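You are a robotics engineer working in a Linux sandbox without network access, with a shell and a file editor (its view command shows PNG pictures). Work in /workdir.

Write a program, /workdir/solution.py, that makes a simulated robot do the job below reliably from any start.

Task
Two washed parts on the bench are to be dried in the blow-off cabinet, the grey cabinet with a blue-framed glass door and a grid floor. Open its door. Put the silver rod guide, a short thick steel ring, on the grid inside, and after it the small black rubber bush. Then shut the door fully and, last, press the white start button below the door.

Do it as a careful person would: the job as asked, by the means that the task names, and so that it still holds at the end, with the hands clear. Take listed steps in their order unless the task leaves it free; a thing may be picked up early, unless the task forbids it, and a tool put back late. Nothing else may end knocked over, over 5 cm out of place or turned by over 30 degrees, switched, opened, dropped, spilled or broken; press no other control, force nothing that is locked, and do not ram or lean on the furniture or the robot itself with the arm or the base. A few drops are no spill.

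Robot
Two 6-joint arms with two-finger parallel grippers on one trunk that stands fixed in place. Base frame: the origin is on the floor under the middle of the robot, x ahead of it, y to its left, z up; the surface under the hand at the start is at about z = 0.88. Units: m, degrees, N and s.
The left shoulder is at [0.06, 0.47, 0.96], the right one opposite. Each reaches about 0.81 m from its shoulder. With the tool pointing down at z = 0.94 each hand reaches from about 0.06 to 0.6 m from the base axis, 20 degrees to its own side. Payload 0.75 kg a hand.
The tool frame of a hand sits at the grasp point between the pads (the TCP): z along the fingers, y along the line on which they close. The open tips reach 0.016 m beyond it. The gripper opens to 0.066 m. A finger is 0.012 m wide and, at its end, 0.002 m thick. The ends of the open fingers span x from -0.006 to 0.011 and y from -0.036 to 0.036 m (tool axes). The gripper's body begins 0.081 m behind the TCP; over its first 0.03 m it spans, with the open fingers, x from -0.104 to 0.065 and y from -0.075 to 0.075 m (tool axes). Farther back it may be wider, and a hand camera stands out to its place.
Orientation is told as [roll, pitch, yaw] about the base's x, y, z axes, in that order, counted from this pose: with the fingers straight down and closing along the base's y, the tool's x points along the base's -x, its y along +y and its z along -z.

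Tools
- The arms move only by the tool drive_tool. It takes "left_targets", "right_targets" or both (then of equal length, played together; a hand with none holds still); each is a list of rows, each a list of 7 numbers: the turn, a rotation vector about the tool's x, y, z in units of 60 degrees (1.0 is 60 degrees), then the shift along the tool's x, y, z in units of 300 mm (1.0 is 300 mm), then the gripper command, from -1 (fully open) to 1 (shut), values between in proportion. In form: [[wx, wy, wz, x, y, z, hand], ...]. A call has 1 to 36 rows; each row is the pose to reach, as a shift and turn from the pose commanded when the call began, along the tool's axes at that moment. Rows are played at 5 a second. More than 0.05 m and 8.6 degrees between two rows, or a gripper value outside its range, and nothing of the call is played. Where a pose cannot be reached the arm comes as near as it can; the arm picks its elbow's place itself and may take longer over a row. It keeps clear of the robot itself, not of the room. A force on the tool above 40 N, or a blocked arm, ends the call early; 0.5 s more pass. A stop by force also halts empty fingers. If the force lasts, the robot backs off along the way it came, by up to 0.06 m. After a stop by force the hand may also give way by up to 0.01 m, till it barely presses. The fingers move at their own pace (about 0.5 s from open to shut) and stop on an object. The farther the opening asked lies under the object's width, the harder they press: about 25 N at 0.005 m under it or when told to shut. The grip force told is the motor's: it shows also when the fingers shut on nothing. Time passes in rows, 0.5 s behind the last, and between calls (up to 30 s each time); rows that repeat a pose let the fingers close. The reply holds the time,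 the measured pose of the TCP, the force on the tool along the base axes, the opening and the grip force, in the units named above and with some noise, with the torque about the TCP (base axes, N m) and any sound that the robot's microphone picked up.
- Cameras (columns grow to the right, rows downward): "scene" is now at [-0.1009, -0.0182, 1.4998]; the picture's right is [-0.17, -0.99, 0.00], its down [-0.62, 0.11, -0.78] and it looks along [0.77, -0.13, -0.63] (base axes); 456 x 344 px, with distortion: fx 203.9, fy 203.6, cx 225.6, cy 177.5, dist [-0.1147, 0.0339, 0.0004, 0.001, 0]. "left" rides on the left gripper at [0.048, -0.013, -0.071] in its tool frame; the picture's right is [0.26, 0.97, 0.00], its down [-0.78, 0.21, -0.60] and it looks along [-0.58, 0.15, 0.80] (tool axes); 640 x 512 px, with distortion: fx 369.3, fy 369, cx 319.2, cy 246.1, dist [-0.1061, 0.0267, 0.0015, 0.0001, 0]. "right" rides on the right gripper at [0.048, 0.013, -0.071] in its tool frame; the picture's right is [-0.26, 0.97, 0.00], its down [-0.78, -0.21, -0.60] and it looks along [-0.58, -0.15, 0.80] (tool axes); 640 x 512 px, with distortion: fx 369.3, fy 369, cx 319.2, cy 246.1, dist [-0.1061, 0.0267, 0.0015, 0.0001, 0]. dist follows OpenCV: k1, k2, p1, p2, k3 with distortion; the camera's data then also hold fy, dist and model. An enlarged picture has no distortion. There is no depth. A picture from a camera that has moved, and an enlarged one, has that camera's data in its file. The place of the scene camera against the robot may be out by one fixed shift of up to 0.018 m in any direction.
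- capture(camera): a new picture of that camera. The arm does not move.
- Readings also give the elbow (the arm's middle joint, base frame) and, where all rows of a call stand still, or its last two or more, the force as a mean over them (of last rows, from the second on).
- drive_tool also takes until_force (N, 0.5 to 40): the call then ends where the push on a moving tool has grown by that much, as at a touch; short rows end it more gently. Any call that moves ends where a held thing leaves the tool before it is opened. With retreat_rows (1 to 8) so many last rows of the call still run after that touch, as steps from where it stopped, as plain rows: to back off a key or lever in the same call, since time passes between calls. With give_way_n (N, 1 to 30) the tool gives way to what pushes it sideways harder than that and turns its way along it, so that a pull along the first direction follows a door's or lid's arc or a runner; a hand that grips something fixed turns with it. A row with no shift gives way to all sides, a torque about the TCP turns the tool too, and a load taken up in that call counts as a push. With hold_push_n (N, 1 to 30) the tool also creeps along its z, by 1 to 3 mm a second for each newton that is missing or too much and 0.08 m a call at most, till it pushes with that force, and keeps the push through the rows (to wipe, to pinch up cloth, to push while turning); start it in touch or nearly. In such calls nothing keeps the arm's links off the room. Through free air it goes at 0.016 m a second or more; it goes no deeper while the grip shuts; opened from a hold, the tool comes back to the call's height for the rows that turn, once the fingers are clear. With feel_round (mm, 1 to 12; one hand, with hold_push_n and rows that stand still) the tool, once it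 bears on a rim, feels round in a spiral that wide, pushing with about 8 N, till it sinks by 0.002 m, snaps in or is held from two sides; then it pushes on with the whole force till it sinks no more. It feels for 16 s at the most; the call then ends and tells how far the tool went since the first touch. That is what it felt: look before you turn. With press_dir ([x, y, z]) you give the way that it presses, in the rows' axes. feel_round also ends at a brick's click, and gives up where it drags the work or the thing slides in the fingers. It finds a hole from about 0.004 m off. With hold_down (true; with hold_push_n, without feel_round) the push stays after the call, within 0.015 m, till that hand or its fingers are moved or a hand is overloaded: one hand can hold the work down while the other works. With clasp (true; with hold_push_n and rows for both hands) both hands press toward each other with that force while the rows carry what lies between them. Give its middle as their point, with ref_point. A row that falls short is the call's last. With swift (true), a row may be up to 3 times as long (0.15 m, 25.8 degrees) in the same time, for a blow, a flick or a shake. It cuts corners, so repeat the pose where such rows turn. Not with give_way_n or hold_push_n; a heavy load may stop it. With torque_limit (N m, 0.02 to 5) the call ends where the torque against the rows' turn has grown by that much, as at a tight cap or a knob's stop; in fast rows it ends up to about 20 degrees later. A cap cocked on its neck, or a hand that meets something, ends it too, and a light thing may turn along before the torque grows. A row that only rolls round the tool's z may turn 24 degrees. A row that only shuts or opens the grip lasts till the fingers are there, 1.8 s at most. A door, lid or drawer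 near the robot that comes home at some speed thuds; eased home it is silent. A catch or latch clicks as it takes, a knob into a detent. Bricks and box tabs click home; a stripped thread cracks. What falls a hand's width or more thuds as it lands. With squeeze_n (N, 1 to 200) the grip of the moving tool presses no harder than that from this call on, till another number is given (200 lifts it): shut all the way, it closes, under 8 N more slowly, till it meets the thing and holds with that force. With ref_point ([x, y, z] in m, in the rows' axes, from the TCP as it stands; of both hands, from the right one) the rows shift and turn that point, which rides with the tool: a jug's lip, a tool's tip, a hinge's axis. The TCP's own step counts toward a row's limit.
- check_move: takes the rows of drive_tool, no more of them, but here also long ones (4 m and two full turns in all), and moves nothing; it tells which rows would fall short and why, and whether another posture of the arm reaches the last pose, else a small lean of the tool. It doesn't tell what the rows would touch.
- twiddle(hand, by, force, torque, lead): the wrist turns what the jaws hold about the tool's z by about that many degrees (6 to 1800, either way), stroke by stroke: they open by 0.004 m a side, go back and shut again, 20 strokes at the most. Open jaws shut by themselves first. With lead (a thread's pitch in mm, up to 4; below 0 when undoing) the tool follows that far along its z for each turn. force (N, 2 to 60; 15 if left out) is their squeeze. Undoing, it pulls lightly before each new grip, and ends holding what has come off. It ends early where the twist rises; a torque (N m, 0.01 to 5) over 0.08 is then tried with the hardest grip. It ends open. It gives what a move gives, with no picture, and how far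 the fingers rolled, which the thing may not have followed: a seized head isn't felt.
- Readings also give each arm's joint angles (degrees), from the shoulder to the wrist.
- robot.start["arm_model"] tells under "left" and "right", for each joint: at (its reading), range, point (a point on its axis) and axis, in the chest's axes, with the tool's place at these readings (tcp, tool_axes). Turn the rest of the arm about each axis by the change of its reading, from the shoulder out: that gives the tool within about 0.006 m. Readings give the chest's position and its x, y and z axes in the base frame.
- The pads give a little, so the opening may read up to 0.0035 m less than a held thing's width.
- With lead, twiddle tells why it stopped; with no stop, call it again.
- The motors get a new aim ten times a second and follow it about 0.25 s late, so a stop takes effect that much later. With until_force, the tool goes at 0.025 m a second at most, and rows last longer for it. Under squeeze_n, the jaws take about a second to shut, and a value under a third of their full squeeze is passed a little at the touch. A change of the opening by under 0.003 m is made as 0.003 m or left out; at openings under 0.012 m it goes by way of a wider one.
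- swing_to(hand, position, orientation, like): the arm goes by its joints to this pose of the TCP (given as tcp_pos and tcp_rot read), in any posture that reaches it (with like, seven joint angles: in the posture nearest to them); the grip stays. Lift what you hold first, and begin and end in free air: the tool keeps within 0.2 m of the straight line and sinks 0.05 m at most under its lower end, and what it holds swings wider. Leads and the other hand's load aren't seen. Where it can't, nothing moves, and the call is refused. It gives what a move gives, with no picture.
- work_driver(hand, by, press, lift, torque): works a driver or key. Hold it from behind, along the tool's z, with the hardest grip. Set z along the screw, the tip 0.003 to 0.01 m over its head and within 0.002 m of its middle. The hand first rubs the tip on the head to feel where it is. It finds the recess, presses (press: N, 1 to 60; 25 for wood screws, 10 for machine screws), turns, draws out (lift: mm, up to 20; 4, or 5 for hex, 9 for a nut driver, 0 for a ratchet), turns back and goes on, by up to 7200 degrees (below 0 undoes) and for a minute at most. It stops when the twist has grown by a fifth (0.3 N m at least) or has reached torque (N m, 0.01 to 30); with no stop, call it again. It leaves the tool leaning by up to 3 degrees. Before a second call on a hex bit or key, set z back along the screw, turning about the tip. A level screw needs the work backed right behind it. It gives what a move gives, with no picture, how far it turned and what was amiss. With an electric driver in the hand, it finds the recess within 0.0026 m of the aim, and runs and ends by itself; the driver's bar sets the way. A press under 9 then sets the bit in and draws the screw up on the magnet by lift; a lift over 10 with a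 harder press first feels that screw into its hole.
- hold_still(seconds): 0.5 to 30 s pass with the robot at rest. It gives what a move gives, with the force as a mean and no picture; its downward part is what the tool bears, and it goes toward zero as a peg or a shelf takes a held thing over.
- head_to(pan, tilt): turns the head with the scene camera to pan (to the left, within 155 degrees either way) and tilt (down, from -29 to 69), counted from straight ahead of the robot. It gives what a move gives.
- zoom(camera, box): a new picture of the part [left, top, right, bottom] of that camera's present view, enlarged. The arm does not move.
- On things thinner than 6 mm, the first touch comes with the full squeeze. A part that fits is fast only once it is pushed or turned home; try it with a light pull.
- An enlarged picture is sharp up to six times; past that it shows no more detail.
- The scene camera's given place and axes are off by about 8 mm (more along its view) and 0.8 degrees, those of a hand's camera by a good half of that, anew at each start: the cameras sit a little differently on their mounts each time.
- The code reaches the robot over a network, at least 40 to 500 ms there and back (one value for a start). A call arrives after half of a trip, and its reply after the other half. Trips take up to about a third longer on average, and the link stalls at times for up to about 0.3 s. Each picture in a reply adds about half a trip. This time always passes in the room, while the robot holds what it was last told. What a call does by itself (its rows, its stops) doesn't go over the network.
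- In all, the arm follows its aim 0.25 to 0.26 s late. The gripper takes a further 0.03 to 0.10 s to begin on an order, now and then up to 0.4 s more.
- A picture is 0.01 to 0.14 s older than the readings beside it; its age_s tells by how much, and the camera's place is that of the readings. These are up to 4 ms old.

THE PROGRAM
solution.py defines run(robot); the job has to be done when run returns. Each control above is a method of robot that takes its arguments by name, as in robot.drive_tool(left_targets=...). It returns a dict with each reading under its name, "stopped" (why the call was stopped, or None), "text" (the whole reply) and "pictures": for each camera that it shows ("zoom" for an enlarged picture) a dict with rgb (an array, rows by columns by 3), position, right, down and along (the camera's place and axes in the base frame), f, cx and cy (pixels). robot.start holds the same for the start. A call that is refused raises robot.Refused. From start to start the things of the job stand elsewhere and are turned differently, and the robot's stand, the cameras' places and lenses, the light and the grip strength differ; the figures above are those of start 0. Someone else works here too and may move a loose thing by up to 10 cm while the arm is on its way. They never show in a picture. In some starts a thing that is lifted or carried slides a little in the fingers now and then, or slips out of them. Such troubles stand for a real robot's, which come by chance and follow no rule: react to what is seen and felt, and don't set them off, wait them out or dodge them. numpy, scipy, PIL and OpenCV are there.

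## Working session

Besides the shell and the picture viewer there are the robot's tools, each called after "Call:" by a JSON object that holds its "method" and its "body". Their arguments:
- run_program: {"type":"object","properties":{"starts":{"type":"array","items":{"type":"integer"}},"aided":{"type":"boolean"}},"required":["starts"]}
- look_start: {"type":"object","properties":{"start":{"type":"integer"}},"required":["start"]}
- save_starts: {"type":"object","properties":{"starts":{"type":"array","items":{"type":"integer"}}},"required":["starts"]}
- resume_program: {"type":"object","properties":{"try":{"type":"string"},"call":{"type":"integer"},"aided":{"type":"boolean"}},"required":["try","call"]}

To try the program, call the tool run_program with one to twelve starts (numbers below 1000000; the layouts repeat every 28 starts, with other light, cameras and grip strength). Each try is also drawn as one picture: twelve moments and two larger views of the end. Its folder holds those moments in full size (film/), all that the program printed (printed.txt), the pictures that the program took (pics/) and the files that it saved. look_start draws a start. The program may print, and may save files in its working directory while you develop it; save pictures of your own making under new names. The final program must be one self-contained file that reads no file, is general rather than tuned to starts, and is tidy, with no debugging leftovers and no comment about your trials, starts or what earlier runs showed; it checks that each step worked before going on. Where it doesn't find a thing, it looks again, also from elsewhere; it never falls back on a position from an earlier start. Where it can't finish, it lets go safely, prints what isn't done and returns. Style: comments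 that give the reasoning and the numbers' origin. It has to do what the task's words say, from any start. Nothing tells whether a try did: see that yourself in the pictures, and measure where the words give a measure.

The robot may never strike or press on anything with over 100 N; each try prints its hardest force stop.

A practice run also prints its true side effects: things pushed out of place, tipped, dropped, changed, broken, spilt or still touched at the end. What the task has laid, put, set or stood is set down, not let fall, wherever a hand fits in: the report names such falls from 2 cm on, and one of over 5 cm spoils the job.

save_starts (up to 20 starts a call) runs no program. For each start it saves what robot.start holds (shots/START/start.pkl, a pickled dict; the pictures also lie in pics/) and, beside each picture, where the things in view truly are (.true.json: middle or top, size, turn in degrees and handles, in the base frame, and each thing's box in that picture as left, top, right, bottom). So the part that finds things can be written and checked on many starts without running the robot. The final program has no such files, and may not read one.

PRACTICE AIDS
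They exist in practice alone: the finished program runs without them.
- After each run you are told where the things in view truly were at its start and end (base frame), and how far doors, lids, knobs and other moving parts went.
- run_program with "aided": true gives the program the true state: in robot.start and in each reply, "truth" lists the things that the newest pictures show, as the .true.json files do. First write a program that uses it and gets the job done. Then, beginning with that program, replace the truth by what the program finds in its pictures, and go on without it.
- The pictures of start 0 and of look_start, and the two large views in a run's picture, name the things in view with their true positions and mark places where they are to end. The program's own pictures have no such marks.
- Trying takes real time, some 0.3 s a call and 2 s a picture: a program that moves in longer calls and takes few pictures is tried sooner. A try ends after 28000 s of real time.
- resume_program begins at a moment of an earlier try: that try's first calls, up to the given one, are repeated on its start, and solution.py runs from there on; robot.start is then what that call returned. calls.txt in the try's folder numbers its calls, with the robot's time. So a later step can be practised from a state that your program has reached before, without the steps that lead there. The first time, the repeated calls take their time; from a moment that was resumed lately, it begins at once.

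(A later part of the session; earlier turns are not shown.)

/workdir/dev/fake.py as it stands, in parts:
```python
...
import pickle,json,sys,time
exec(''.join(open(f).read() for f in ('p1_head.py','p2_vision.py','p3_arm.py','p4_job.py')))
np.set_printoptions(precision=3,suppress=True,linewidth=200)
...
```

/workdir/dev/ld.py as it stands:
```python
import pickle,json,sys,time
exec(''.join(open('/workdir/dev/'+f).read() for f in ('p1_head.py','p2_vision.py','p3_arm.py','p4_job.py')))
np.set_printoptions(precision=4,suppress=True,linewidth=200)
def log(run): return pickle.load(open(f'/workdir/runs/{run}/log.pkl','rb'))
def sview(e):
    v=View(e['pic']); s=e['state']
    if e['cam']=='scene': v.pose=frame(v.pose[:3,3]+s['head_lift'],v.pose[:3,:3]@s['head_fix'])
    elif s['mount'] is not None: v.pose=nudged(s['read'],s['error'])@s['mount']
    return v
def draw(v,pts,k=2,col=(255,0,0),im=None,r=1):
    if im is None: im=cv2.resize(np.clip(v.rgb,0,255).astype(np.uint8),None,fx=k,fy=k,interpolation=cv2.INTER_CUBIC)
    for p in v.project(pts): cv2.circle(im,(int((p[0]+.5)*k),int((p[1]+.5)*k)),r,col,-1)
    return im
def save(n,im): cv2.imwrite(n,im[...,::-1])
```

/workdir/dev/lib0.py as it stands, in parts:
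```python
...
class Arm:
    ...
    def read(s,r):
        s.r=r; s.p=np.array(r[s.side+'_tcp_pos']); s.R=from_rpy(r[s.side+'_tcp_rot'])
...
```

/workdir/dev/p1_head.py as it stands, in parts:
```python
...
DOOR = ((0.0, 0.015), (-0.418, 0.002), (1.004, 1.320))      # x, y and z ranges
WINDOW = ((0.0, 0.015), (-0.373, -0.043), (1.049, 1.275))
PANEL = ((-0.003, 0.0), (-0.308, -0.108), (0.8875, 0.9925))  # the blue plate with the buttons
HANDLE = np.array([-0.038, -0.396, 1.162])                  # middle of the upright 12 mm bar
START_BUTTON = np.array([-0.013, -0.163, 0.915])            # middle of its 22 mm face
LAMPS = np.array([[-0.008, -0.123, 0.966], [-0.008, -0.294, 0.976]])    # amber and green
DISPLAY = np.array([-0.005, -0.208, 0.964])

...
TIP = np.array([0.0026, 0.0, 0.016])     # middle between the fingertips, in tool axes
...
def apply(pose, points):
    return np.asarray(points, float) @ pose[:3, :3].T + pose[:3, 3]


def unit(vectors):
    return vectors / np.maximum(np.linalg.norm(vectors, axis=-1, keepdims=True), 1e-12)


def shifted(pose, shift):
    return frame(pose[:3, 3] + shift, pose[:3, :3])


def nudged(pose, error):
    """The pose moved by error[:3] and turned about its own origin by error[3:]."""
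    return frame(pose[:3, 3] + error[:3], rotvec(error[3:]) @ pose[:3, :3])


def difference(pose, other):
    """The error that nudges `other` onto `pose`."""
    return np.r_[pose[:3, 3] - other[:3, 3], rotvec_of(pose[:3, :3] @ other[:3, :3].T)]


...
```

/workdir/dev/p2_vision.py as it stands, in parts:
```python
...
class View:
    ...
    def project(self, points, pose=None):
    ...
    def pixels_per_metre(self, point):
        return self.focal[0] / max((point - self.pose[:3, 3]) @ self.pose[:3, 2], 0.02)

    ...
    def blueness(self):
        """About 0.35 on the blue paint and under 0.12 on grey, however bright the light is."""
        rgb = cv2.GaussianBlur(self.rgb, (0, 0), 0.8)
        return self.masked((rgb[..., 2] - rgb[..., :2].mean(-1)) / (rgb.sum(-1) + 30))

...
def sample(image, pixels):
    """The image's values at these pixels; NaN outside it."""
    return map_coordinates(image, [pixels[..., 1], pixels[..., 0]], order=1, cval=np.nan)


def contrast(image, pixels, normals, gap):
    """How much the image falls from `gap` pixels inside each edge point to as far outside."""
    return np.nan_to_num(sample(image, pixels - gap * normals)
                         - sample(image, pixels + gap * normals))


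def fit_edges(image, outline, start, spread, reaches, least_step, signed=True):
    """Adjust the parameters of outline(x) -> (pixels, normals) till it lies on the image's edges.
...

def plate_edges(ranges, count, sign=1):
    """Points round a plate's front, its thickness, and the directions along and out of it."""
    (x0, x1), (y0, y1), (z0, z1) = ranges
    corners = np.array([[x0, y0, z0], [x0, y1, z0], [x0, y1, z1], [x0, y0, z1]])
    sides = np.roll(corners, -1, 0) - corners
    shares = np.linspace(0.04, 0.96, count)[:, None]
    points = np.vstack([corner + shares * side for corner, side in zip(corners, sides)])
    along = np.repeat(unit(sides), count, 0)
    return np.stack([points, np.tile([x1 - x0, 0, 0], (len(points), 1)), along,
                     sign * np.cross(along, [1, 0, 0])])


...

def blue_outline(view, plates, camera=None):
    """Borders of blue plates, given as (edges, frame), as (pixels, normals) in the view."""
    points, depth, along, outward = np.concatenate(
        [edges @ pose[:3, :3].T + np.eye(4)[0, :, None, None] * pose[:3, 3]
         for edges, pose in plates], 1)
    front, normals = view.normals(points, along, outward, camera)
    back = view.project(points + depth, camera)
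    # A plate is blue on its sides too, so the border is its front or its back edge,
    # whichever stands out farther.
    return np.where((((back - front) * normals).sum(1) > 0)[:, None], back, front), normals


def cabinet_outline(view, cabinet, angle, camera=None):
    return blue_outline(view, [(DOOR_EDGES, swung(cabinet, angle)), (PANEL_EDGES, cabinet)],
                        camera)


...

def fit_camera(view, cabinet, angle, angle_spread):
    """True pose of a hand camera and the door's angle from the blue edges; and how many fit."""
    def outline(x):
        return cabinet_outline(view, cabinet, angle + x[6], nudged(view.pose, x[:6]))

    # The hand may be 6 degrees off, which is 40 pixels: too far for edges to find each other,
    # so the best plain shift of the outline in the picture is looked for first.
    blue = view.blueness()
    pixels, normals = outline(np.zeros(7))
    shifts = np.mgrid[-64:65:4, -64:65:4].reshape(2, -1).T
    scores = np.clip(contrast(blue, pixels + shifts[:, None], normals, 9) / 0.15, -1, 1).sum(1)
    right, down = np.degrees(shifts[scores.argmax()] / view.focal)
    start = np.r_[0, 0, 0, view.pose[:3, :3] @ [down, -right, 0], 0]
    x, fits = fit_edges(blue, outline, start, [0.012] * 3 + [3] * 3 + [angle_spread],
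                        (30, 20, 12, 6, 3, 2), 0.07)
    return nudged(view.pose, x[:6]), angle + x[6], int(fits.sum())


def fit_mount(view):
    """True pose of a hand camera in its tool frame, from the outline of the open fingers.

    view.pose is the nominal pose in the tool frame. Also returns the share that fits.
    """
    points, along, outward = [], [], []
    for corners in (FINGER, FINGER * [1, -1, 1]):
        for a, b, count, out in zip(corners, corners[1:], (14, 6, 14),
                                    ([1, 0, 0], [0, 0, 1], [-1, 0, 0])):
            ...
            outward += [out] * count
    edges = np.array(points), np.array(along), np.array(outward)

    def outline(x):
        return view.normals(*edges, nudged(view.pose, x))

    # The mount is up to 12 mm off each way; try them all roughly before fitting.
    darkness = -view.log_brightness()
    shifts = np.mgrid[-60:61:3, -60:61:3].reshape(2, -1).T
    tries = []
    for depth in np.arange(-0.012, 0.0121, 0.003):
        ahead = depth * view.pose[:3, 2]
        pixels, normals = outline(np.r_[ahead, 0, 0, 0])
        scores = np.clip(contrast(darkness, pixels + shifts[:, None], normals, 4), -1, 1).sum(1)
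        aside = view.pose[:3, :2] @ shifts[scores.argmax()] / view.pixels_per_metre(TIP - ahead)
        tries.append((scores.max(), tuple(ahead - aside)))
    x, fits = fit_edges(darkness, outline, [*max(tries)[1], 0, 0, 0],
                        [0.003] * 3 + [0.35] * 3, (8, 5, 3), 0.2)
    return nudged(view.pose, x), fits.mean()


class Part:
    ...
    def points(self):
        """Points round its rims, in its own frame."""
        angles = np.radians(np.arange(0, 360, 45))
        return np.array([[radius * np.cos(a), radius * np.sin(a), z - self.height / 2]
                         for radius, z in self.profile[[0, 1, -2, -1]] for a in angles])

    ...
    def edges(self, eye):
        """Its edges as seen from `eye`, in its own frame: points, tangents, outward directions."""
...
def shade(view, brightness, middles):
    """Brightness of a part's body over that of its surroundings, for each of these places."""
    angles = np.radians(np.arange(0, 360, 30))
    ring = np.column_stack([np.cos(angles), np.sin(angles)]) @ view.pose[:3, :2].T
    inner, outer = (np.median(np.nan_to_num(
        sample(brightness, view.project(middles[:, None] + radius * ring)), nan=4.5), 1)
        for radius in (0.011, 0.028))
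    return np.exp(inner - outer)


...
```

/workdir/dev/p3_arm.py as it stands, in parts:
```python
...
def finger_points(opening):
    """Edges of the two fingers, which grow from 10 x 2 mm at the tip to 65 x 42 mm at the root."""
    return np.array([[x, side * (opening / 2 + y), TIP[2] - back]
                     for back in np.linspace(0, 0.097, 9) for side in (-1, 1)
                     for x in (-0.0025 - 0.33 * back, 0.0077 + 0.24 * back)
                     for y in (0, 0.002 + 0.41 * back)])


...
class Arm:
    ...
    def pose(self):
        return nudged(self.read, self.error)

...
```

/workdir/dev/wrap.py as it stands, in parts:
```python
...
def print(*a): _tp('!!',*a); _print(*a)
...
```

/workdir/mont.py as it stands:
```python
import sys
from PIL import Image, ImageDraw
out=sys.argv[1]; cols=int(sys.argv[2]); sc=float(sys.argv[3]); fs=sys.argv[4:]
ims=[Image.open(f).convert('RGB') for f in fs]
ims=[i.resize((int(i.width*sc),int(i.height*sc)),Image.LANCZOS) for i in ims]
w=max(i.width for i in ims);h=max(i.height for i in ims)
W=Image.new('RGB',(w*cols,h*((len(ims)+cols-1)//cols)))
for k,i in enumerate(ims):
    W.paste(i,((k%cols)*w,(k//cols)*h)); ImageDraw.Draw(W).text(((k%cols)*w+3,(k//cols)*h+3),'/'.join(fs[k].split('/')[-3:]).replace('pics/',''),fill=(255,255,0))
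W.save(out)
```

```bash
cd /workdir/runs/007_start1; grep -n -B4 -A3 STOP trace.txt | cut -c1-230; echo ....; grep -B12 -A4 '!! Try' trace.txt | cut -c1-150; echo ======; cd ../007_start6;  grep -B8 -A2 '!! Try' trace.txt | cut -c1-150; cd ..; grep -h -E 'lamps|fit_mount' 007_*/trace.txt
```

```text
135-#125 224.8 move<settle<press_start r2 p[ 0.448 -0.015  0.925] lag [-2 -2 -2] 1.1 F[ -9 -14   2] o0.0 g20 J[ 63  34  85 -73  45 102]  
136-#126 226.0 move<press_start r3 p[ 0.452 -0.016  0.924] lag [-2 -3 -2] 1.0 F[ -8 -13   2] o0.0 g20 J[ 62  34  85 -73  44 102]  
137-#127 227.0 move<press_start r2 p[ 0.452 -0.015  0.925] lag [-5 -3 -2] 0.9 F[-15 -19   4] o0.0 g20 J[ 62  34  85 -73  44 102]  
138-#128 228.0 move<press_start r2 p[ 0.452 -0.015  0.925] lag [-7 -3 -2] 0.8 F[-20 -25   6] o0.0 g19 J[ 62  34  84 -72  44 102]  
139:#129 229.1 move<press_start r2 p[ 0.452 -0.015  0.925] lag [-10  -2  -2] 1.0 F[ 0 -3  0] o0.0 g0 J[ 62  34  84 -72  45 101] STOP stopped in row 2 (right hand): the force on the tool passed its limit at 40 N (the readings are f
140-#130 230.7 move<press_start r5 p[ 0.407 -0.017  0.962] lag [  2   0 -13] 0.9 F[ 7 15 -6] o0.0 g0 J[ 67  27  89 -69  49 100]  
141-#131 236.5 travel<park<press_start r25 p[ 0.318 -0.488  1.095] lag [-2 -3 -4] 1.3 F[-8  3 -9] o0.0 g0 J[-10 -33 116   8  75 -12]  
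142-   > lamps [0.4029 0.3395]
--
152-#143 253.6 move<settle<press_start r2 p[ 0.447 -0.012  0.927] lag [ 7 -4 15] 1.5 F[-2 -7  8] o0.0 g20 J[ 63  34  85 -73  45 105]  
153-#144 254.8 move<press_start r3 p[ 0.448 -0.012  0.927] lag [ 4 -4 15] 1.4 F[-12 -18   8] o0.0 g19 J[ 63  34  85 -74  45 104]  
154-#145 255.8 move<press_start r2 p[ 0.449 -0.012  0.927] lag [ 2 -4 15] 1.4 F[-13 -21   9] o0.0 g20 J[ 63  34  84 -74  45 104]  
155-#146 256.9 move<press_start r2 p[ 0.449 -0.012  0.927] lag [-1 -4 15] 1.3 F[-20 -26  10] o0.0 g20 J[ 63  34  84 -73  45 104]  
156:#147 258.0 move<press_start r2 p[ 0.449 -0.012  0.927] lag [-4 -4 15] 1.3 F[-3 -3  0] o0.0 g19 J[ 63  34  84 -73  45 104] STOP stopped in row 2 (right hand): the force on the tool passed its limit at 40 N (the readings are fro
157-#148 259.6 move<press_start r5 p[ 0.404 -0.009  0.96 ] lag [  2   2 -14] 0.7 F[ 8 17 -4] o0.0 g20 J[ 68  28  87 -67  50  99]  
158-#149 265.4 travel<park<press_start r25 p[ 0.315 -0.484  1.096] lag [-3 -3 -1] 1.3 F[-7  2 -8] o0.0 g20 J[ -8 -33 116   7  76 -10]  
159-   > lamps [0.4408 1.8194]
....
   > match_part rod guide rel [-0.0429 -0.5725  0.891 ] up 1.00 off [-4.9  0.5  0. ] tilt 0 score 0.69
#35 65.3 travel<pick r12 p[ 0.377 -0.398  0.969] lag [ 1 -1  5] 0.9 F[-1  0  8] o65.8 g0 J[ 30 -22 142 -56  35  87]  
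   > match_part rod guide rel [-0.0289 -0.5764  0.879 ] up 1.00 off [  9.1  -3.4 -12. ] tilt 0 score 0.57
   > match_part rod guide rel [-0.0484 -0.569   0.891 ] up 1.00 off [-10.4   4.    0. ] tilt 0 score 0.68
   > match_part rod guide rel [-0.0664 -0.56    0.903 ] up 1.00 off [-28.4  13.   12. ] tilt 0 score 0.42
   > refine_part rod guide rel [-0.0436 -0.5707  0.8879] up 1.00 off [-5.6  2.3 -3.1] tilt 0
#37 67.8 move<settle<pick r5 p[ 0.401 -0.403  0.935] lag [-2 -1  2] 0.3 F[-7 -1  5] o53.8 g0 J[ 25 -13 142 -68  28  98]  
#38 68.8 move<settle<pick r2 p[ 0.402 -0.403  0.931] lag [-2 -3  1] 0.4 F[-10  -4   2] o53.8 g0 J[ 25 -12 142 -70  28  99]  
#39 69.9 move<settle<pick r2 p[ 0.403 -0.402  0.931] lag [-2 -3 -1] 0.4 F[-8 -5  0] o53.8 g0 J[ 25 -12 142 -69  28  99]  
   > match_part rod guide rel [-0.0324 -0.5829  0.8865] up 1.00 off [ 53.6 -94.9  -4.5] tilt 0 score 0.16
   > match_part rod guide rel [-0.0429 -0.58    0.891 ] up 1.00 off [ 43.1 -92.    0. ] tilt 0 score 0.17
   > match_part rod guide rel [-0.0534 -0.5755  0.8955] up 1.00 off [ 32.6 -87.5   4.5] tilt 0 score 0.17
!! Trying again: the rod guide is not where it was
#41 71.4 grip<back_off r3 p[ 0.403 -0.402  0.932] lag [-2 -3 -1] 0.3 F[-7 -4 -2] o53.8 g0 J[ 25 -12 142 -69  28  98]  
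#42 73.0 move<back_off r5 p[ 0.382 -0.396  0.965] lag [-3 -2 -8] 1.5 F[  4  -1 -10] o53.8 g0 J[ 30 -20 141 -54  36  84]  
#43 76.8 travel<park<find_part r15 p[ 0.312 -0.471  1.097] lag [-1  0  0] 0.1 F[ -7   2 -10] o53.8 g0 J[ -3 -34 116   4  76  -3]  
   > match_part rod guide rel [-0.091  -0.4885  0.891 ] up 1.00 off [-5.  -0.5  0. ] tilt 0 score 0.66
======
   > fit_door 94.96 share 0.93 true 94.8
   > match_part rubber bush rel [-0.1342 -0.4172  0.895 ] up 1.00 off [-2.2 -0.2  0. ] tilt 0 score 0.57
   > match_part rod guide rel [-0.1282 -0.4202  0.891 ] up 1.00 off [-26.2  64.8   0. ] tilt 0 score 0.35
#31 62.5 travel<pick r17 p[ 0.236 -0.292  0.969] lag [1 0 3] 0.5 F[0 3 8] o65.5 g0 J[ 86 -17 144 -57  74 124]  
   > match_part rod guide rel [-0.0573 -0.3775  0.879 ] up 1.00 off [ 44.7 107.5 -12. ] tilt 0 score 0.26
   > match_part rod guide rel [-0.1261 -0.4602  0.891 ] up 1.00 off [-24.1  24.8   0. ] tilt 0 score 0.41
   > match_part rod guide rel [-0.1531 -0.4452  0.903 ] up 1.00 off [-51.1  39.8  12. ] tilt 0 score 0.31
   > refine_part rod guide rel [-0.1156 -0.4644  0.8866] up 1.00 off [-13.6  20.6  -4.4] tilt 0
!! Trying again: the rod guide seems to be 46 mm aside
#33 64.6 grip<back_off r3 p[ 0.235 -0.292  0.968] lag [1 0 2] 0.4 F[2 3 6] o53.5 g0 J[ 86 -16 144 -57  74 124]  
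#34 68.6 travel<park<find_part r17 p[ 0.267 -0.476  1.105] lag [-1  1 -6] 0.9 F[ 2  2 -7] o53.5 g0 J[  2 -41 118  -4  83   9]  
--
   > match_part rod guide rel [-0.1229 -0.5201  0.891 ] up 1.00 off [-20.9 -35.1   0. ] tilt 0 score 0.33
   > match_part rod guide rel [-0.0555 -0.5005  0.903 ] up 1.00 off [ 46.5 -15.5  12. ] tilt 0 score 0.20
   > refine_part rod guide rel [-0.1181 -0.4983  0.8695] up 1.00 off [-16.1 -13.3 -21.5] tilt 0
#39 79.8 move<settle<pick r6 p[ 0.307 -0.403  0.932] lag [ 1 -1  4] 0.6 F[ 1 -3  8] o53.5 g0 J[ -15  -17  144   48   59 -116]  
#40 80.7 move<settle<pick r2 p[ 0.308 -0.402  0.927] lag [3 0 4] 0.5 F[ 1 -2  7] o53.5 g0 J[ -15  -16  144   49   58 -116]  
   > match_part rod guide rel [-0.1115 -0.4801  0.8865] up 1.00 off [-79.5  71.9  -4.5] tilt 0 score 0.07
   > match_part rod guide rel [-0.113  -0.4876  0.891 ] up 1.00 off [-81.   64.4   0. ] tilt 0 score 0.06
   > match_part rod guide rel [-0.1145 -0.4966  0.8955] up 1.00 off [-82.5  55.4   4.5] tilt 0 score 0.06
!! Trying again: the rod guide is not where it was
#42 82.2 grip<back_off r3 p[ 0.307 -0.402  0.926] lag [2 0 4] 0.5 F[ 1 -2  7] o53.5 g0 J[ -15  -16  145   49   58 -116]  
#43 83.7 move<back_off r5 p[ 0.298 -0.419  0.96 ] lag [-3  2 -6] 1.3 F[  2   2 -11] o53.5 g0 J[ -20  -21  141   44   69 -112]  
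   > fit_mount [ 1.5  0.3 -1.1] [-0.4 -0.   0.5] share 0.96
   > lamps [0.3996 0.3276]
   > lamps [0.4029 0.3395]
   > lamps [0.4408 1.8194]
   > fit_mount [-3.6  0.6 -5.6] [-0.3 -0.2  0. ] share 0.97
   > lamps [0.384  0.2954]
   > lamps [0.4367 2.0705]
   > fit_mount [-2.4  1.3  0.9] [ 0.2 -0.   0. ] share 0.99
   > lamps [0.3708 0.302 ]
   > lamps [2.8367 0.4854]
   > fit_mount [-1.5 -2.8 -2.1] [ 0.1  0.1 -0.4] share 1.00
   > lamps [0.3692 0.3397]
   > lamps [3.0785 0.5985]
```

```bash
cd /workdir/runs/007_start1; sed -n 126,152p trace.txt | cut -c1-150; cd pics; python3 /workdir/mont.py /tmp/m.png 3 0.8 $(ls *.png | tail -6)
```

```text
#114 209.3 travel<park<press_home r20 p[ 0.322 -0.468  1.088] lag [-4 -1 -1] 0.3 F[-8  2 -6] o0.0 g18 J[ -2 -32 116   3  75  -1]  
   > fit_door 0.18 share 0.93 true -0.0
   > lamps [0.3996 0.3276]
#119 218.3 travel<press_start r25 p[ 0.386 -0.002  0.953] lag [ 0 -5 -3] 1.2 F[ -6 -15   2] o65.8 g0 J[ 70  30  85 -66  54 101]  
   > fit_camera [-7.2 15.9 -2.4] [-2.4  2.  -1.7] angle 0.2 n 44
#121 220.3 move<settle<press_start r5 p[ 0.414 -0.017  0.932] lag [-1 -1  2] 0.5 F[1 3 6] o65.8 g0 J[ 66  30  90 -74  47 106]  
   > fit_camera [ 2.9  2.9 -5.7] [-0.1 -1.4 -4.3] angle 0.2 n 22
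#123 222.3 grip<press_start r3 p[ 0.414 -0.018  0.93 ] lag [-1 -1  0] 0.4 F[-1 -2  3] o0.0 g20 J[ 66  30  91 -74  47 107]  
#124 223.7 move<settle<press_start r4 p[ 0.444 -0.02   0.924] lag [-3 -4 -1] 1.1 F[ -9 -15   2] o0.0 g20 J[ 63  33  87 -74  45 104]  
#125 224.8 move<settle<press_start r2 p[ 0.448 -0.015  0.925] lag [-2 -2 -2] 1.1 F[ -9 -14   2] o0.0 g20 J[ 63  34  85 -73  45 102]  
#126 226.0 move<press_start r3 p[ 0.452 -0.016  0.924] lag [-2 -3 -2] 1.0 F[ -8 -13   2] o0.0 g20 J[ 62  34  85 -73  44 102]  
#127 227.0 move<press_start r2 p[ 0.452 -0.015  0.925] lag [-5 -3 -2] 0.9 F[-15 -19   4] o0.0 g20 J[ 62  34  85 -73  44 102]  
#128 228.0 move<press_start r2 p[ 0.452 -0.015  0.925] lag [-7 -3 -2] 0.8 F[-20 -25   6] o0.0 g19 J[ 62  34  84 -72  44 102]  
#129 229.1 move<press_start r2 p[ 0.452 -0.015  0.925] lag [-10  -2  -2] 1.0 F[ 0 -3  0] o0.0 g0 J[ 62  34  84 -72  45 101] STOP stopped in row 2 (rig
#130 230.7 move<press_start r5 p[ 0.407 -0.017  0.962] lag [  2   0 -13] 0.9 F[ 7 15 -6] o0.0 g0 J[ 67  27  89 -69  49 100]  
#131 236.5 travel<park<press_start r25 p[ 0.318 -0.488  1.095] lag [-2 -3 -4] 1.3 F[-8  3 -9] o0.0 g0 J[-10 -33 116   8  75 -12]  
   > lamps [0.4029 0.3395]
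#134 244.0 travel<press_start r25 p[ 0.38  -0.02   0.972] lag [ 0 -4  7] 0.4 F[ -4 -10   2] o65.5 g0 J[ 70  24  93 -70  51 103]  
   > fit_camera [-4.7 10.6 -1.4] [-2.3  1.5 -1.3] angle 0.2 n 54
#136 246.2 move<settle<press_start r6 p[ 0.411 -0.014  0.936] lag [-2 -3  7] 0.3 F[ -8 -14   3] o65.5 g0 J[ 66  30  90 -72  47 105]  
#137 247.2 move<settle<press_start r2 p[ 0.413 -0.01   0.928] lag [-1 -1  6] 0.3 F[ -8 -13   3] o65.5 g0 J[ 66  32  89 -73  47 106]  
   > fit_camera [-8.2 17.5 -5.2] [-2.9  2.  -0.6] angle 0.2 n 24
#139 249.1 grip<press_start r3 p[ 0.413 -0.009  0.93 ] lag [-1  0  7] 0.6 F[-5 -9  3] o0.0 g20 J[ 66  32  88 -72  47 106]  
#140 250.6 move<settle<press_start r4 p[ 0.444 -0.013  0.933] lag [-1 -2  8] 0.6 F[ -9 -15   2] o0.0 g20 J[ 63  33  85 -72  45 102]  
#141 251.6 move<settle<press_start r2 p[ 0.446 -0.012  0.927] lag [ 1 -3 11] 0.7 F[ -9 -16   5] o0.0 g20 J[ 63  34  85 -72  45 103]  
#142 252.6 move<settle<press_start r2 p[ 0.448 -0.012  0.927] lag [ 4 -4 13] 1.1 F[ -8 -17   8] o0.0 g19 J[ 63  34  85 -73  45 104]  {'heard': 'click'
#143 253.6 move<settle<press_start r2 p[ 0.447 -0.012  0.927] lag [ 7 -4 15] 1.5 F[-2 -7  8] o0.0 g20 J[ 63  34  85 -73  45 105]  
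```

View /tmp/m.png

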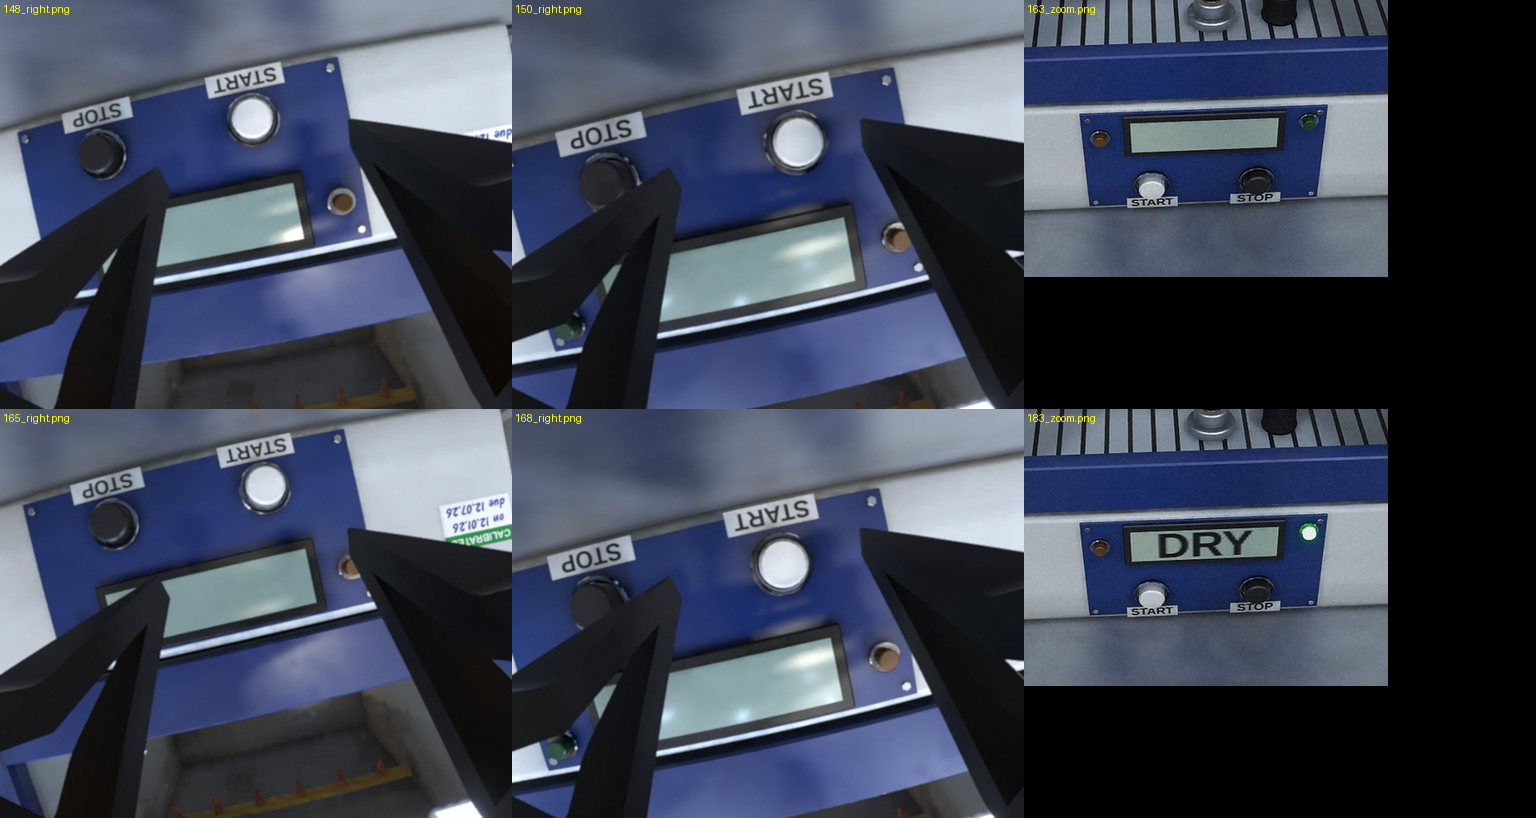

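```bash
cd /workdir/dev; cat > t10.py <<'E'
exec(open('ld.py').read())
def hv(e):
    v=sview(e); s=e['state']; fingers=finger_points(s['opening']); fingers=fingers[fingers[:,2]>-0.05]; hid=np.zeros(v.hidden.shape,np.uint8)
    for side in (-1,1): cv2.fillConvexPoly(hid,cv2.convexHull(v.project(fingers[side*fingers[:,1]>=0],s['mount']).astype(np.int32)),1)
    v.hidden=cv2.dilate(hid,np.ones((9,9)))>0; return v
if __name__=='__main__':
  ims=[]
  for e in [e for e in log('007_start1') if 'press_start' in e['who']][:3]:
    v=hv(e); s=e['state']; cam,a,n=fit_camera(v,s['cabinet'],s['angle'],.01); print(n)
    px,_=cabinet_outline(v,s['cabinet'],a,cam); im=np.clip(v.rgb,0,255).astype(np.uint8).copy()
    b=cv2.cvtColor(np.clip(np.nan_to_num(v.blueness())*600,0,255).astype(np.uint8),cv2.COLOR_GRAY2RGB)
    v.pose=cam; A=np.radians(np.arange(0,360,20)); ring=v.project(apply(s['cabinet'],START_BUTTON+.011*np.c_[0*A,np.cos(A),np.sin(A)]))
    for p in np.vstack([px,ring]):
        if np.abs(p).max()<2000: cv2.circle(im,tuple(p.astype(int)),2,(255,0,0),-1)
    ims.append(np.vstack([im,b]))
  save('/tmp/m.png',cv2.resize(np.hstack(ims),None,fx=.8,fy=.8,interpolation=cv2.INTER_AREA))
E
python3 t10.py; grep -h -A3 "drive_tool" /workdir/runs/007_start1/calls.txt | sed -n 1,2p | cut -c1-200; grep -h STOP /workdir/runs/007_start1/trace.txt | cut -c130-500
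```

```text
44
22
54
3 4.0 s drive_tool
4 5.2 s drive_tool
stopped in row 2 (right hand): the force on the tool passed its limit at 40 N (the readings are from after the stop); the commanded pose is now the measured one 
opped in row 2 (right hand): the force on the tool passed its limit at 40 N (the readings are from after the stop); the commanded pose is now the measured one 
```

View /tmp/m.png

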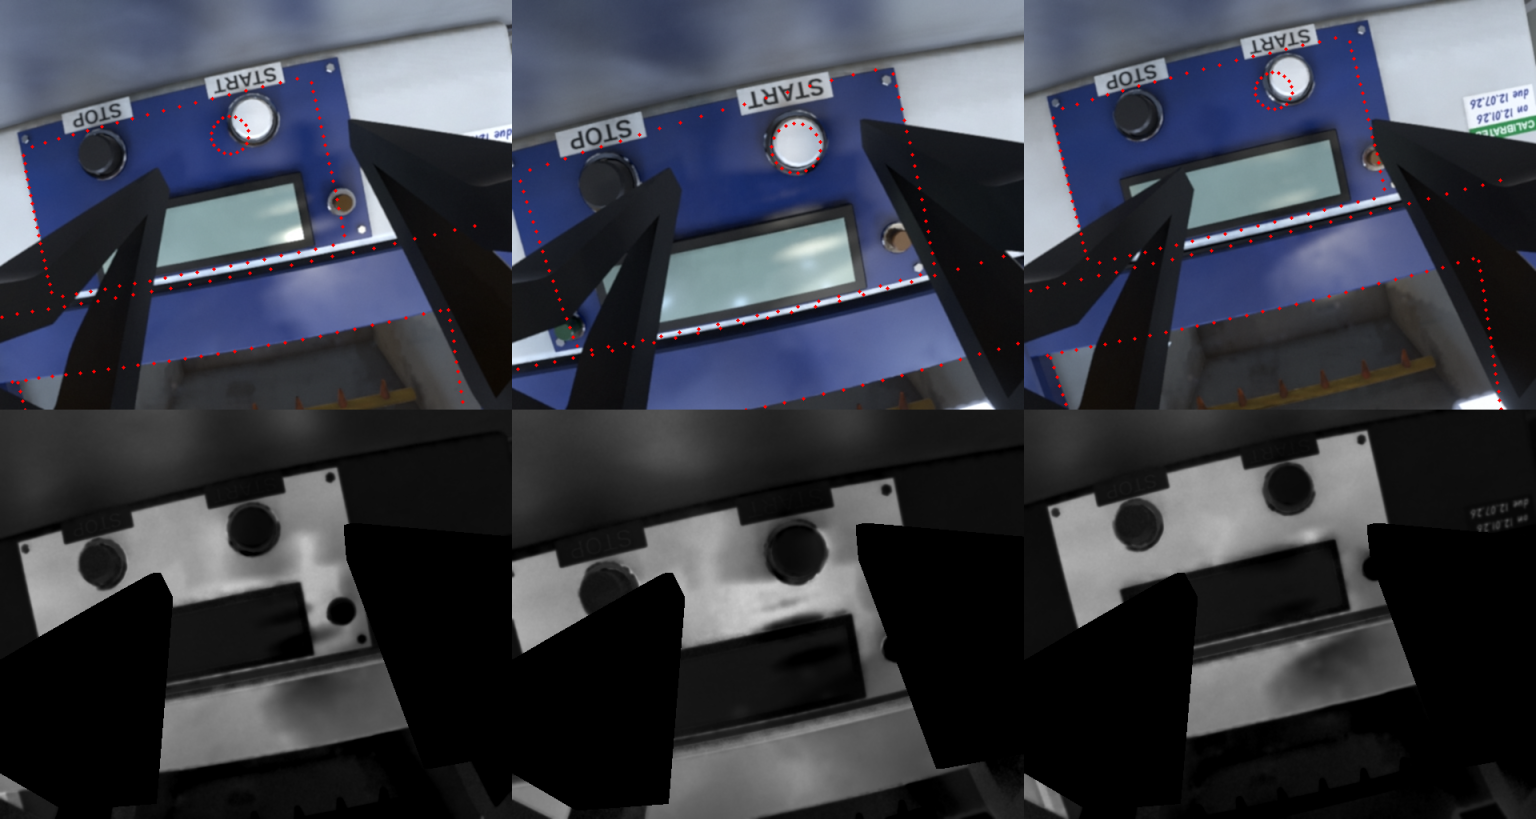

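```bash
cd /workdir/dev; cat > t11.py <<'E'
exec(open('t10.py').read().split("if __name__")[0])
ims=[]
for run,k in (('007_start1',2),('007_start7',0)):
    e=[e for e in log(run) if 'press_start' in e['who']][k]
    v=hv(e); s=e['state']; p0=v.pose.copy(); best=(0,)
    for dx in (-.01,0,.01,.02):
      for dy in (-.01,0,.01):
        v.pose=shifted(p0,[dx,dy,0]); cam,a,n=fit_camera(v,s['cabinet'],0,.01)
        if n>best[0]: best=(n,cam)
    print(best[0],difference(best[1]@np.linalg.inv(s['mount']),s['read']),apply(np.linalg.inv(s['cabinet']),best[1][:3,3])); v.pose=best[1]
    ys=np.arange(-0.09,-0.325,-0.00025); zs=np.arange(1.02,0.875,-0.00025); Y,Z=np.meshgrid(ys,zs)
    px=v.project(apply(s['cabinet'],np.stack([0*Y-0.003,Y,Z],-1))).astype(np.float32)
    im=cv2.remap(np.clip(v.rgb,0,255).astype(np.uint8),px[...,0],px[...,1],cv2.INTER_CUBIC)
    for y in np.arange(-0.1,-0.32,-0.01):
        c=int(round((-0.09-y)/.00025)); im[::4,c]=(255,0,0); cv2.putText(im,f'{-y*100:.0f}',(c-8,12),0,.4,(255,255,0))
    for z in np.arange(0.88,1.02,0.01):
        r=int(round((1.02-z)/.00025)); im[min(r,len(im)-1),::4]=(255,0,0); cv2.putText(im,f'{z*100:.0f}',(2,r),0,.4,(255,255,0))
    ims.append(im)
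save('/tmp/m.png',np.hstack(ims))
E
python3 t11.py
```

```text
60 [ 0.0049  0.0005 -0.0025 -2.7932 -0.7426 -0.4706] [-0.1788 -0.1844  0.9649]
69 [ 0.0102  0.0179 -0.0014 -1.5437 -0.3004  2.4729] [-0.1857 -0.1704  0.9629]
```

View /tmp/m.png

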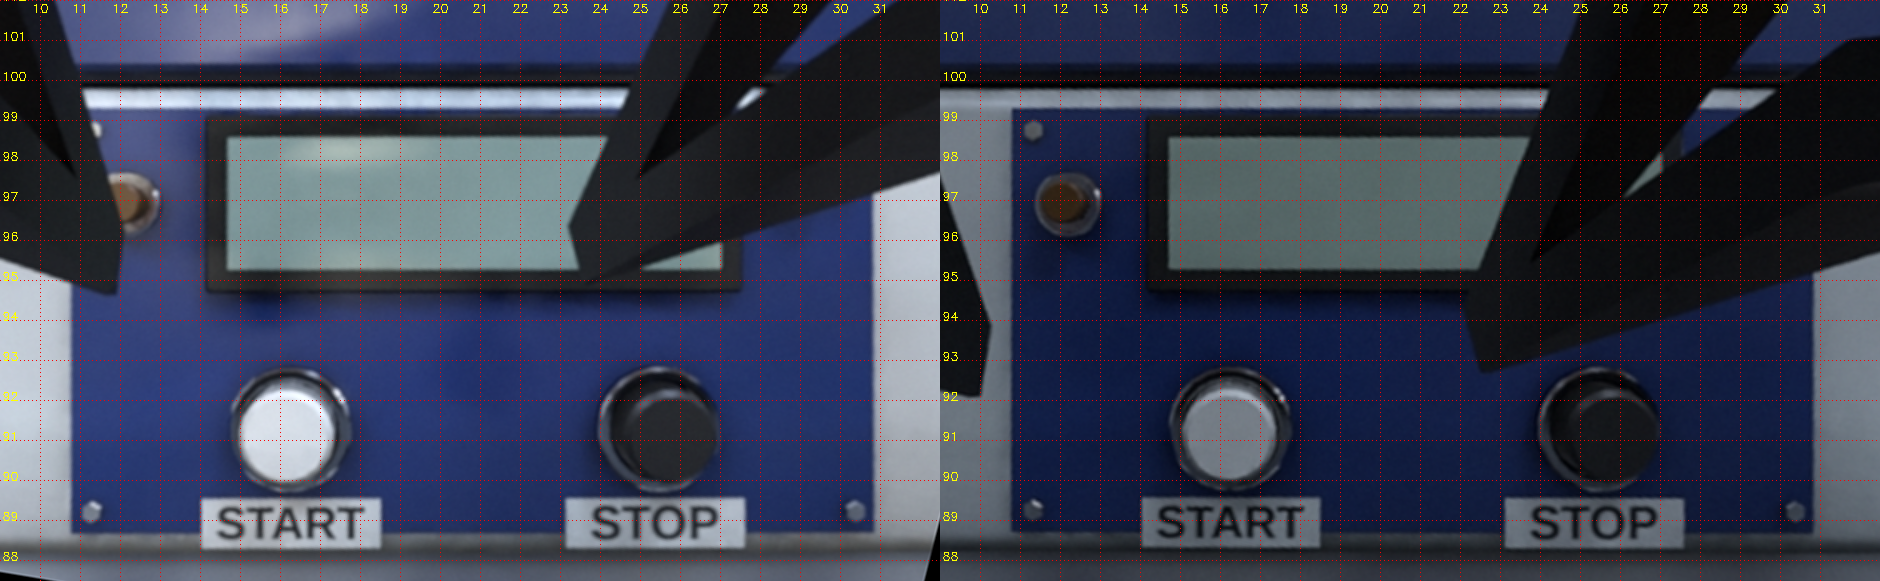

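```bash
cd /workdir/dev; python3 - <<'E'
s=open('p1_head.py').read()
old=s[s.index("WINDOW = "):s.index("HANDLE = ")]
s=s.replace(old,'''WINDOW = ((-0.373, -0.043), (1.049, 1.275))                 # y and z ranges
# Corners (y, z) of the blue plate with the buttons, less its two labels and its display.
PANEL = [(-0.308, 0.8875), (-0.2755, 0.8875), (-0.2755, 0.8955), (-0.2305, 0.8955),
         (-0.2305, 0.8875), (-0.1855, 0.8875), (-0.1855, 0.8955), (-0.1405, 0.8955),
         (-0.1405, 0.8875), (-0.108, 0.8875), (-0.108, 0.9925), (-0.141, 0.9925),
         (-0.141, 0.947), (-0.275, 0.947), (-0.275, 0.9925), (-0.308, 0.9925)]
BEZELS = [(-0.163, 0.915), (-0.253, 0.915)]                 # 30 mm rings round START and STOP
''')
s=s.replace("[[-0.008, -0.123, 0.966], [-0.008, -0.294, 0.976]]","[[-0.008, -0.123, 0.969], [-0.008, -0.293, 0.977]]").replace("[-0.005, -0.208, 0.964]","[-0.005, -0.208, 0.969]")
open('p1_head.py','w').write(s)
s=open('p2_vision.py').read()
old=s[s.index("def plate_edges("):s.index("def blue_outline(")]
s=s.replace(old,'''def plate_edges(corners, front, back, spacing):
    """Points round a plate's face, its thickness, and the directions along and out of it.

    The corners (y, z) run so that the plate lies on their left; round a hole they run backward.
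    """
    corners = np.array([[front, y, z] for y, z in corners])
    rows = []
    for corner, side in zip(corners, np.roll(corners, -1, 0) - corners):
        count = max(1, round(np.linalg.norm(side) / spacing))
        rows += [(corner + (k + 0.5) / count * side, [back - front, 0, 0], unit(side),
                  np.cross(unit(side), [1, 0, 0])) for k in range(count)]
    return np.array(rows).transpose(1, 0, 2)


def rectangle(y, z):
    return [(y[0], z[0]), (y[1], z[0]), (y[1], z[1]), (y[0], z[1])]


def circle(radius, count):
    angles = np.linspace(0, 2 * np.pi, count, endpoint=False)
    return radius * np.column_stack([np.cos(angles), np.sin(angles)])


DOOR_EDGES = np.hstack([plate_edges(rectangle(*DOOR[1:]), *DOOR[0], 0.012),
                        plate_edges(rectangle(*WINDOW)[::-1], *DOOR[0], 0.012)])
PANEL_EDGES = np.hstack([plate_edges(PANEL, -0.003, -0.003, 0.007)] + [
    plate_edges(middle + circle(0.015, 16)[::-1], -0.006, -0.006, 0.007) for middle in BEZELS])


''')
old=s[s.index("def fit_camera("):s.index("def fit_mount(")]
s=s.replace(old,'''def best_shift(image, pixels, normals, reach, step, gap):
    """Score and shift (in pixels) at which an outline has the most contrast across it."""
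    shifts = np.mgrid[-reach:reach + 1:step, -reach:reach + 1:step].reshape(2, -1).T
    scores = np.clip(contrast(image, pixels + shifts[:, None], normals, gap), -1, 1).sum(1)
    return scores.max(), shifts[scores.argmax()]


def fit_camera(view, cabinet, angle, angle_spread):
    """True pose of a hand camera and the door's angle from the blue edges.

    Also returns how many of the outline's points fit, and how many are in the picture.
    """
    def outline(x):
        return cabinet_outline(view, cabinet, angle + x[6], nudged(view.pose, x[:6]))

    # The hand may be 6 degrees off, which is 40 pixels: too far for edges to find each other.
    # So the outline is first slid over the picture, at several ranges.
    blue = view.blueness()
    tries = []
    for depth in (-0.02, -0.01, 0, 0.01, 0.02):
        ahead = depth * view.pose[:3, 2]
        pixels, normals = outline(np.r_[ahead, 0, 0, 0, 0])
        near = np.all((pixels > -64) & (pixels < view.size + 64), 1)
        score, shift = best_shift(blue / 0.15, pixels[near], normals[near], 64, 4, 6)
        right, down = np.degrees(shift / view.focal)
        tries.append((score, (*ahead, *view.pose[:3, :3] @ [down, -right, 0], 0)))
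    fitted = [fit_edges(blue, outline, start, [0.012] * 3 + [3] * 3 + [angle_spread],
                        (24, 16, 10, 6, 3, 3), 0.06) for _, start in sorted(tries)[-3:]]
    x, fits = max(fitted, key=lambda fit: fit[1].sum())
    in_view = np.isfinite(sample(blue, outline(x)[0])).sum()
    return nudged(view.pose, x[:6]), angle + x[6], int(fits.sum()), in_view


''')
old=s[s.index("    shifts = np.mgrid[-60:61:3"):s.index("    x, fits = fit_edges(darkness")]
s=s.replace(old,'''    tries = []
    for depth in np.arange(-0.012, 0.0121, 0.003):
        ahead = depth * view.pose[:3, 2]
        score, shift = best_shift(darkness, *outline(np.r_[ahead, 0, 0, 0]), 60, 3, 4)
        aside = view.pose[:3, :2] @ shift / view.pixels_per_metre(TIP - ahead)
        tries.append((score, tuple(ahead - aside)))
''')
s=s.replace('''    angles = np.radians(np.arange(0, 360, 30))
    ring = np.column_stack([np.cos(angles), np.sin(angles)]) @ view.pose[:3, :2].T
''','''    ring = circle(1, 12) @ view.pose[:3, :2].T
''')
s=s.replace('''        angles = np.radians(np.arange(0, 360, 45))
        return np.array([[radius * np.cos(a), radius * np.sin(a), z - self.height / 2]
                         for radius, z in self.profile[[0, 1, -2, -1]] for a in angles])''','''        return np.array([[x, y, z - self.height / 2] for radius, z in self.profile[[0, 1, -2, -1]]
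                         for x, y in circle(radius, 8)])''')
open('p2_vision.py','w').write(s)
E
cat > t12.py <<'E'
exec(open('t10.py').read().split("if __name__")[0])
rng=np.random.default_rng(0)
for run in sys.argv[1:]:
  for e in [e for e in log(run) if 'sight_cabinet' in e['who']]:
    v=hv(e); s=e['state']; p0=nudged(s['read'],s['error']); R=[]; t=time.time()
    for k in range(4):
        v.pose=nudged(p0,np.r_[rng.normal(0,.008,3),rng.normal(0,1.5,3)]*(k>0))@s['mount']
        cam,a,n,m=fit_camera(v,s['cabinet'],s['angle'],.01 if s['angle']<1 else 2); R.append(np.r_[difference(cam@np.linalg.inv(s['mount']),s['read'])*[1000,1000,1000,1,1,1],n,m])
    R=np.array(R); print(run[-7:],e['who'].split('<')[2][:6],R[0,:6].round(1),'sd',R[:,:6].std(0).round(1),R[:,6].astype(int),int(R[0,7]),round((time.time()-t)/4,1))
E
(python3 t12.py 007_start1 007_start3 > /tmp/a.txt & python3 t12.py 007_start6 007_start7 > /tmp/b.txt; wait); cat /tmp/a.txt /tmp/b.txt
```

```text
_start1 pull_h [-7.9 -1.4 -9.9 -2.7  0.4  0.5] sd [1.2 0.7 3.3 0.1 0.7 0.3] [49 53 56 50] 56 0.5
_start1 pull_h [-1.1  2.5 -4.3 -2.8  1.5 -0.1] sd [0.  0.1 0.2 0.  0.1 0.1] [42 42 42 42] 48 0.5
_start1 place [ 8.2  5.1 -6.7 -2.2  1.9  2.2] sd [0.6 0.  0.4 0.1 0.1 0.1] [81 81 82 82] 120 0.5
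_start1 place [  8.8  -1.3 -13.2  -1.4  -0.5   2.6] sd [0.2 0.1 0.1 0.  0.  0. ] [37 36 35 37] 50 0.4
_start1 press_ [ 4.6  0.5 -3.3 -3.1 -0.9 -0.7] sd [0.  0.  0.1 0.  0.  0. ] [101 100 101 102] 139 0.5
_start1 press_ [ 6.   0.2 -3.2 -3.1 -1.6 -0.8] sd [0. 0. 0. 0. 0. 0.] [69 69 68 68] 112 0.6
_start1 press_ [ 4.8  1.3 -3.1 -2.9 -1.1 -0.8] sd [0. 0. 0. 0. 0. 0.] [113 114 112 112] 142 0.5
_start1 press_ [ 6.1 -0.3 -3.7 -3.  -1.5 -0.3] sd [0.  0.1 0.  0.  0.  0.1] [60 60 59 60] 106 0.6
_start3 pull_h [-14.3 -21.6 -12.7  -1.2   1.5  -2.8] sd [4.8 2.7 4.2 0.5 0.9 1.2] [31 31 31 35] 48 0.4
_start3 pull_h [-15.1 -23.8  -9.8  -0.8   2.8  -3.1] sd [ 2.   0.7 10.4  0.3  2.7  0.4] [43 43 43 42] 48 0.5
_start3 place [ -9.4 -17.5  -4.   -0.4   4.2  -0.8] sd [0.7 0.2 1.  0.2 0.  0.1] [68 68 68 69] 136 0.6
_start3 place [-30.4 -27.8 -24.1  -2.2   7.4  -3.5] sd [11.   1.6  9.9  0.4  2.1  0.7] [24 11 24 23] 53 0.3
_start3 press_ [ -3.7 -26.   -4.   -1.6   1.2  -4. ] sd [0. 0. 0. 0. 0. 0.] [106 106 106 106] 139 0.5
_start3 press_ [ -1.7 -27.4  -4.2  -1.4   0.1  -4.1] sd [0. 0. 0. 0. 0. 0.] [71 71 71 70] 114 0.5
_start6 pull_h [-19.4  14.6 -13.2   0.4   0.5   1.8] sd [1.  3.1 1.7 0.1 0.6 1. ] [55 60 59 59] 72 0.5
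_start6 pull_h [-10.5  20.6  -4.5   1.1   1.5  -0.6] sd [0.4 5.1 4.1 0.  0.2 2.8] [39 39 37 39] 44 0.5
_start6 place [ 2.6 19.8 -7.8  2.3  2.2  0.5] sd [0.3 0.1 0.5 0.1 0.1 0.1] [68 70 69 68] 99 0.5
_start6 place [ -5.   14.5 -12.1   2.3  -0.3   0.9] sd [0.2 0.1 0.1 0.  0.  0. ] [55 54 54 53] 56 0.4
_start6 press_ [-6.4 15.7 -7.1 -0.2  1.  -2.4] sd [0. 0. 0. 0. 0. 0.] [104 106 104 105] 135 0.5
_start6 press_ [-5.1 13.7 -7.2  0.   0.5 -1.9] sd [0. 0. 0. 0. 0. 0.] [70 70 71 71] 109 0.5
_start7 pull_h [ 2.5 12.  -9.5 -1.6 -3.3  1.5] sd [0.3 0.6 1.8 0.  0.5 0.2] [53 54 56 52] 56 0.5
_start7 pull_h [10.5 14.2  1.3 -1.8 -0.9  1.6] sd [ 2.2  0.2 10.6  0.1  2.7  0.2] [43 43 43 43] 49 0.5
_start7 place [24.4 13.7 -8.8  0.6 -1.9  4.6] sd [0.1 0.2 0.3 0.1 0.1 0. ] [58 57 58 58] 76 0.5
_start7 place [ -8.3  19.8 -20.   -0.2   2.5   2.4] sd [4.8 2.1 3.  0.6 2.3 0.6] [29 29 29 29] 76 0.4
_start7 press_ [10.3 18.6 -1.6 -1.7 -0.4  2.2] sd [0. 0. 0. 0. 0. 0.] [114 115 114 114] 147 0.5
_start7 press_ [11.  18.  -3.3 -1.8 -1.2  2.4] sd [0. 0. 0. 0. 0. 0.] [84 85 83 81] 119 0.5
```

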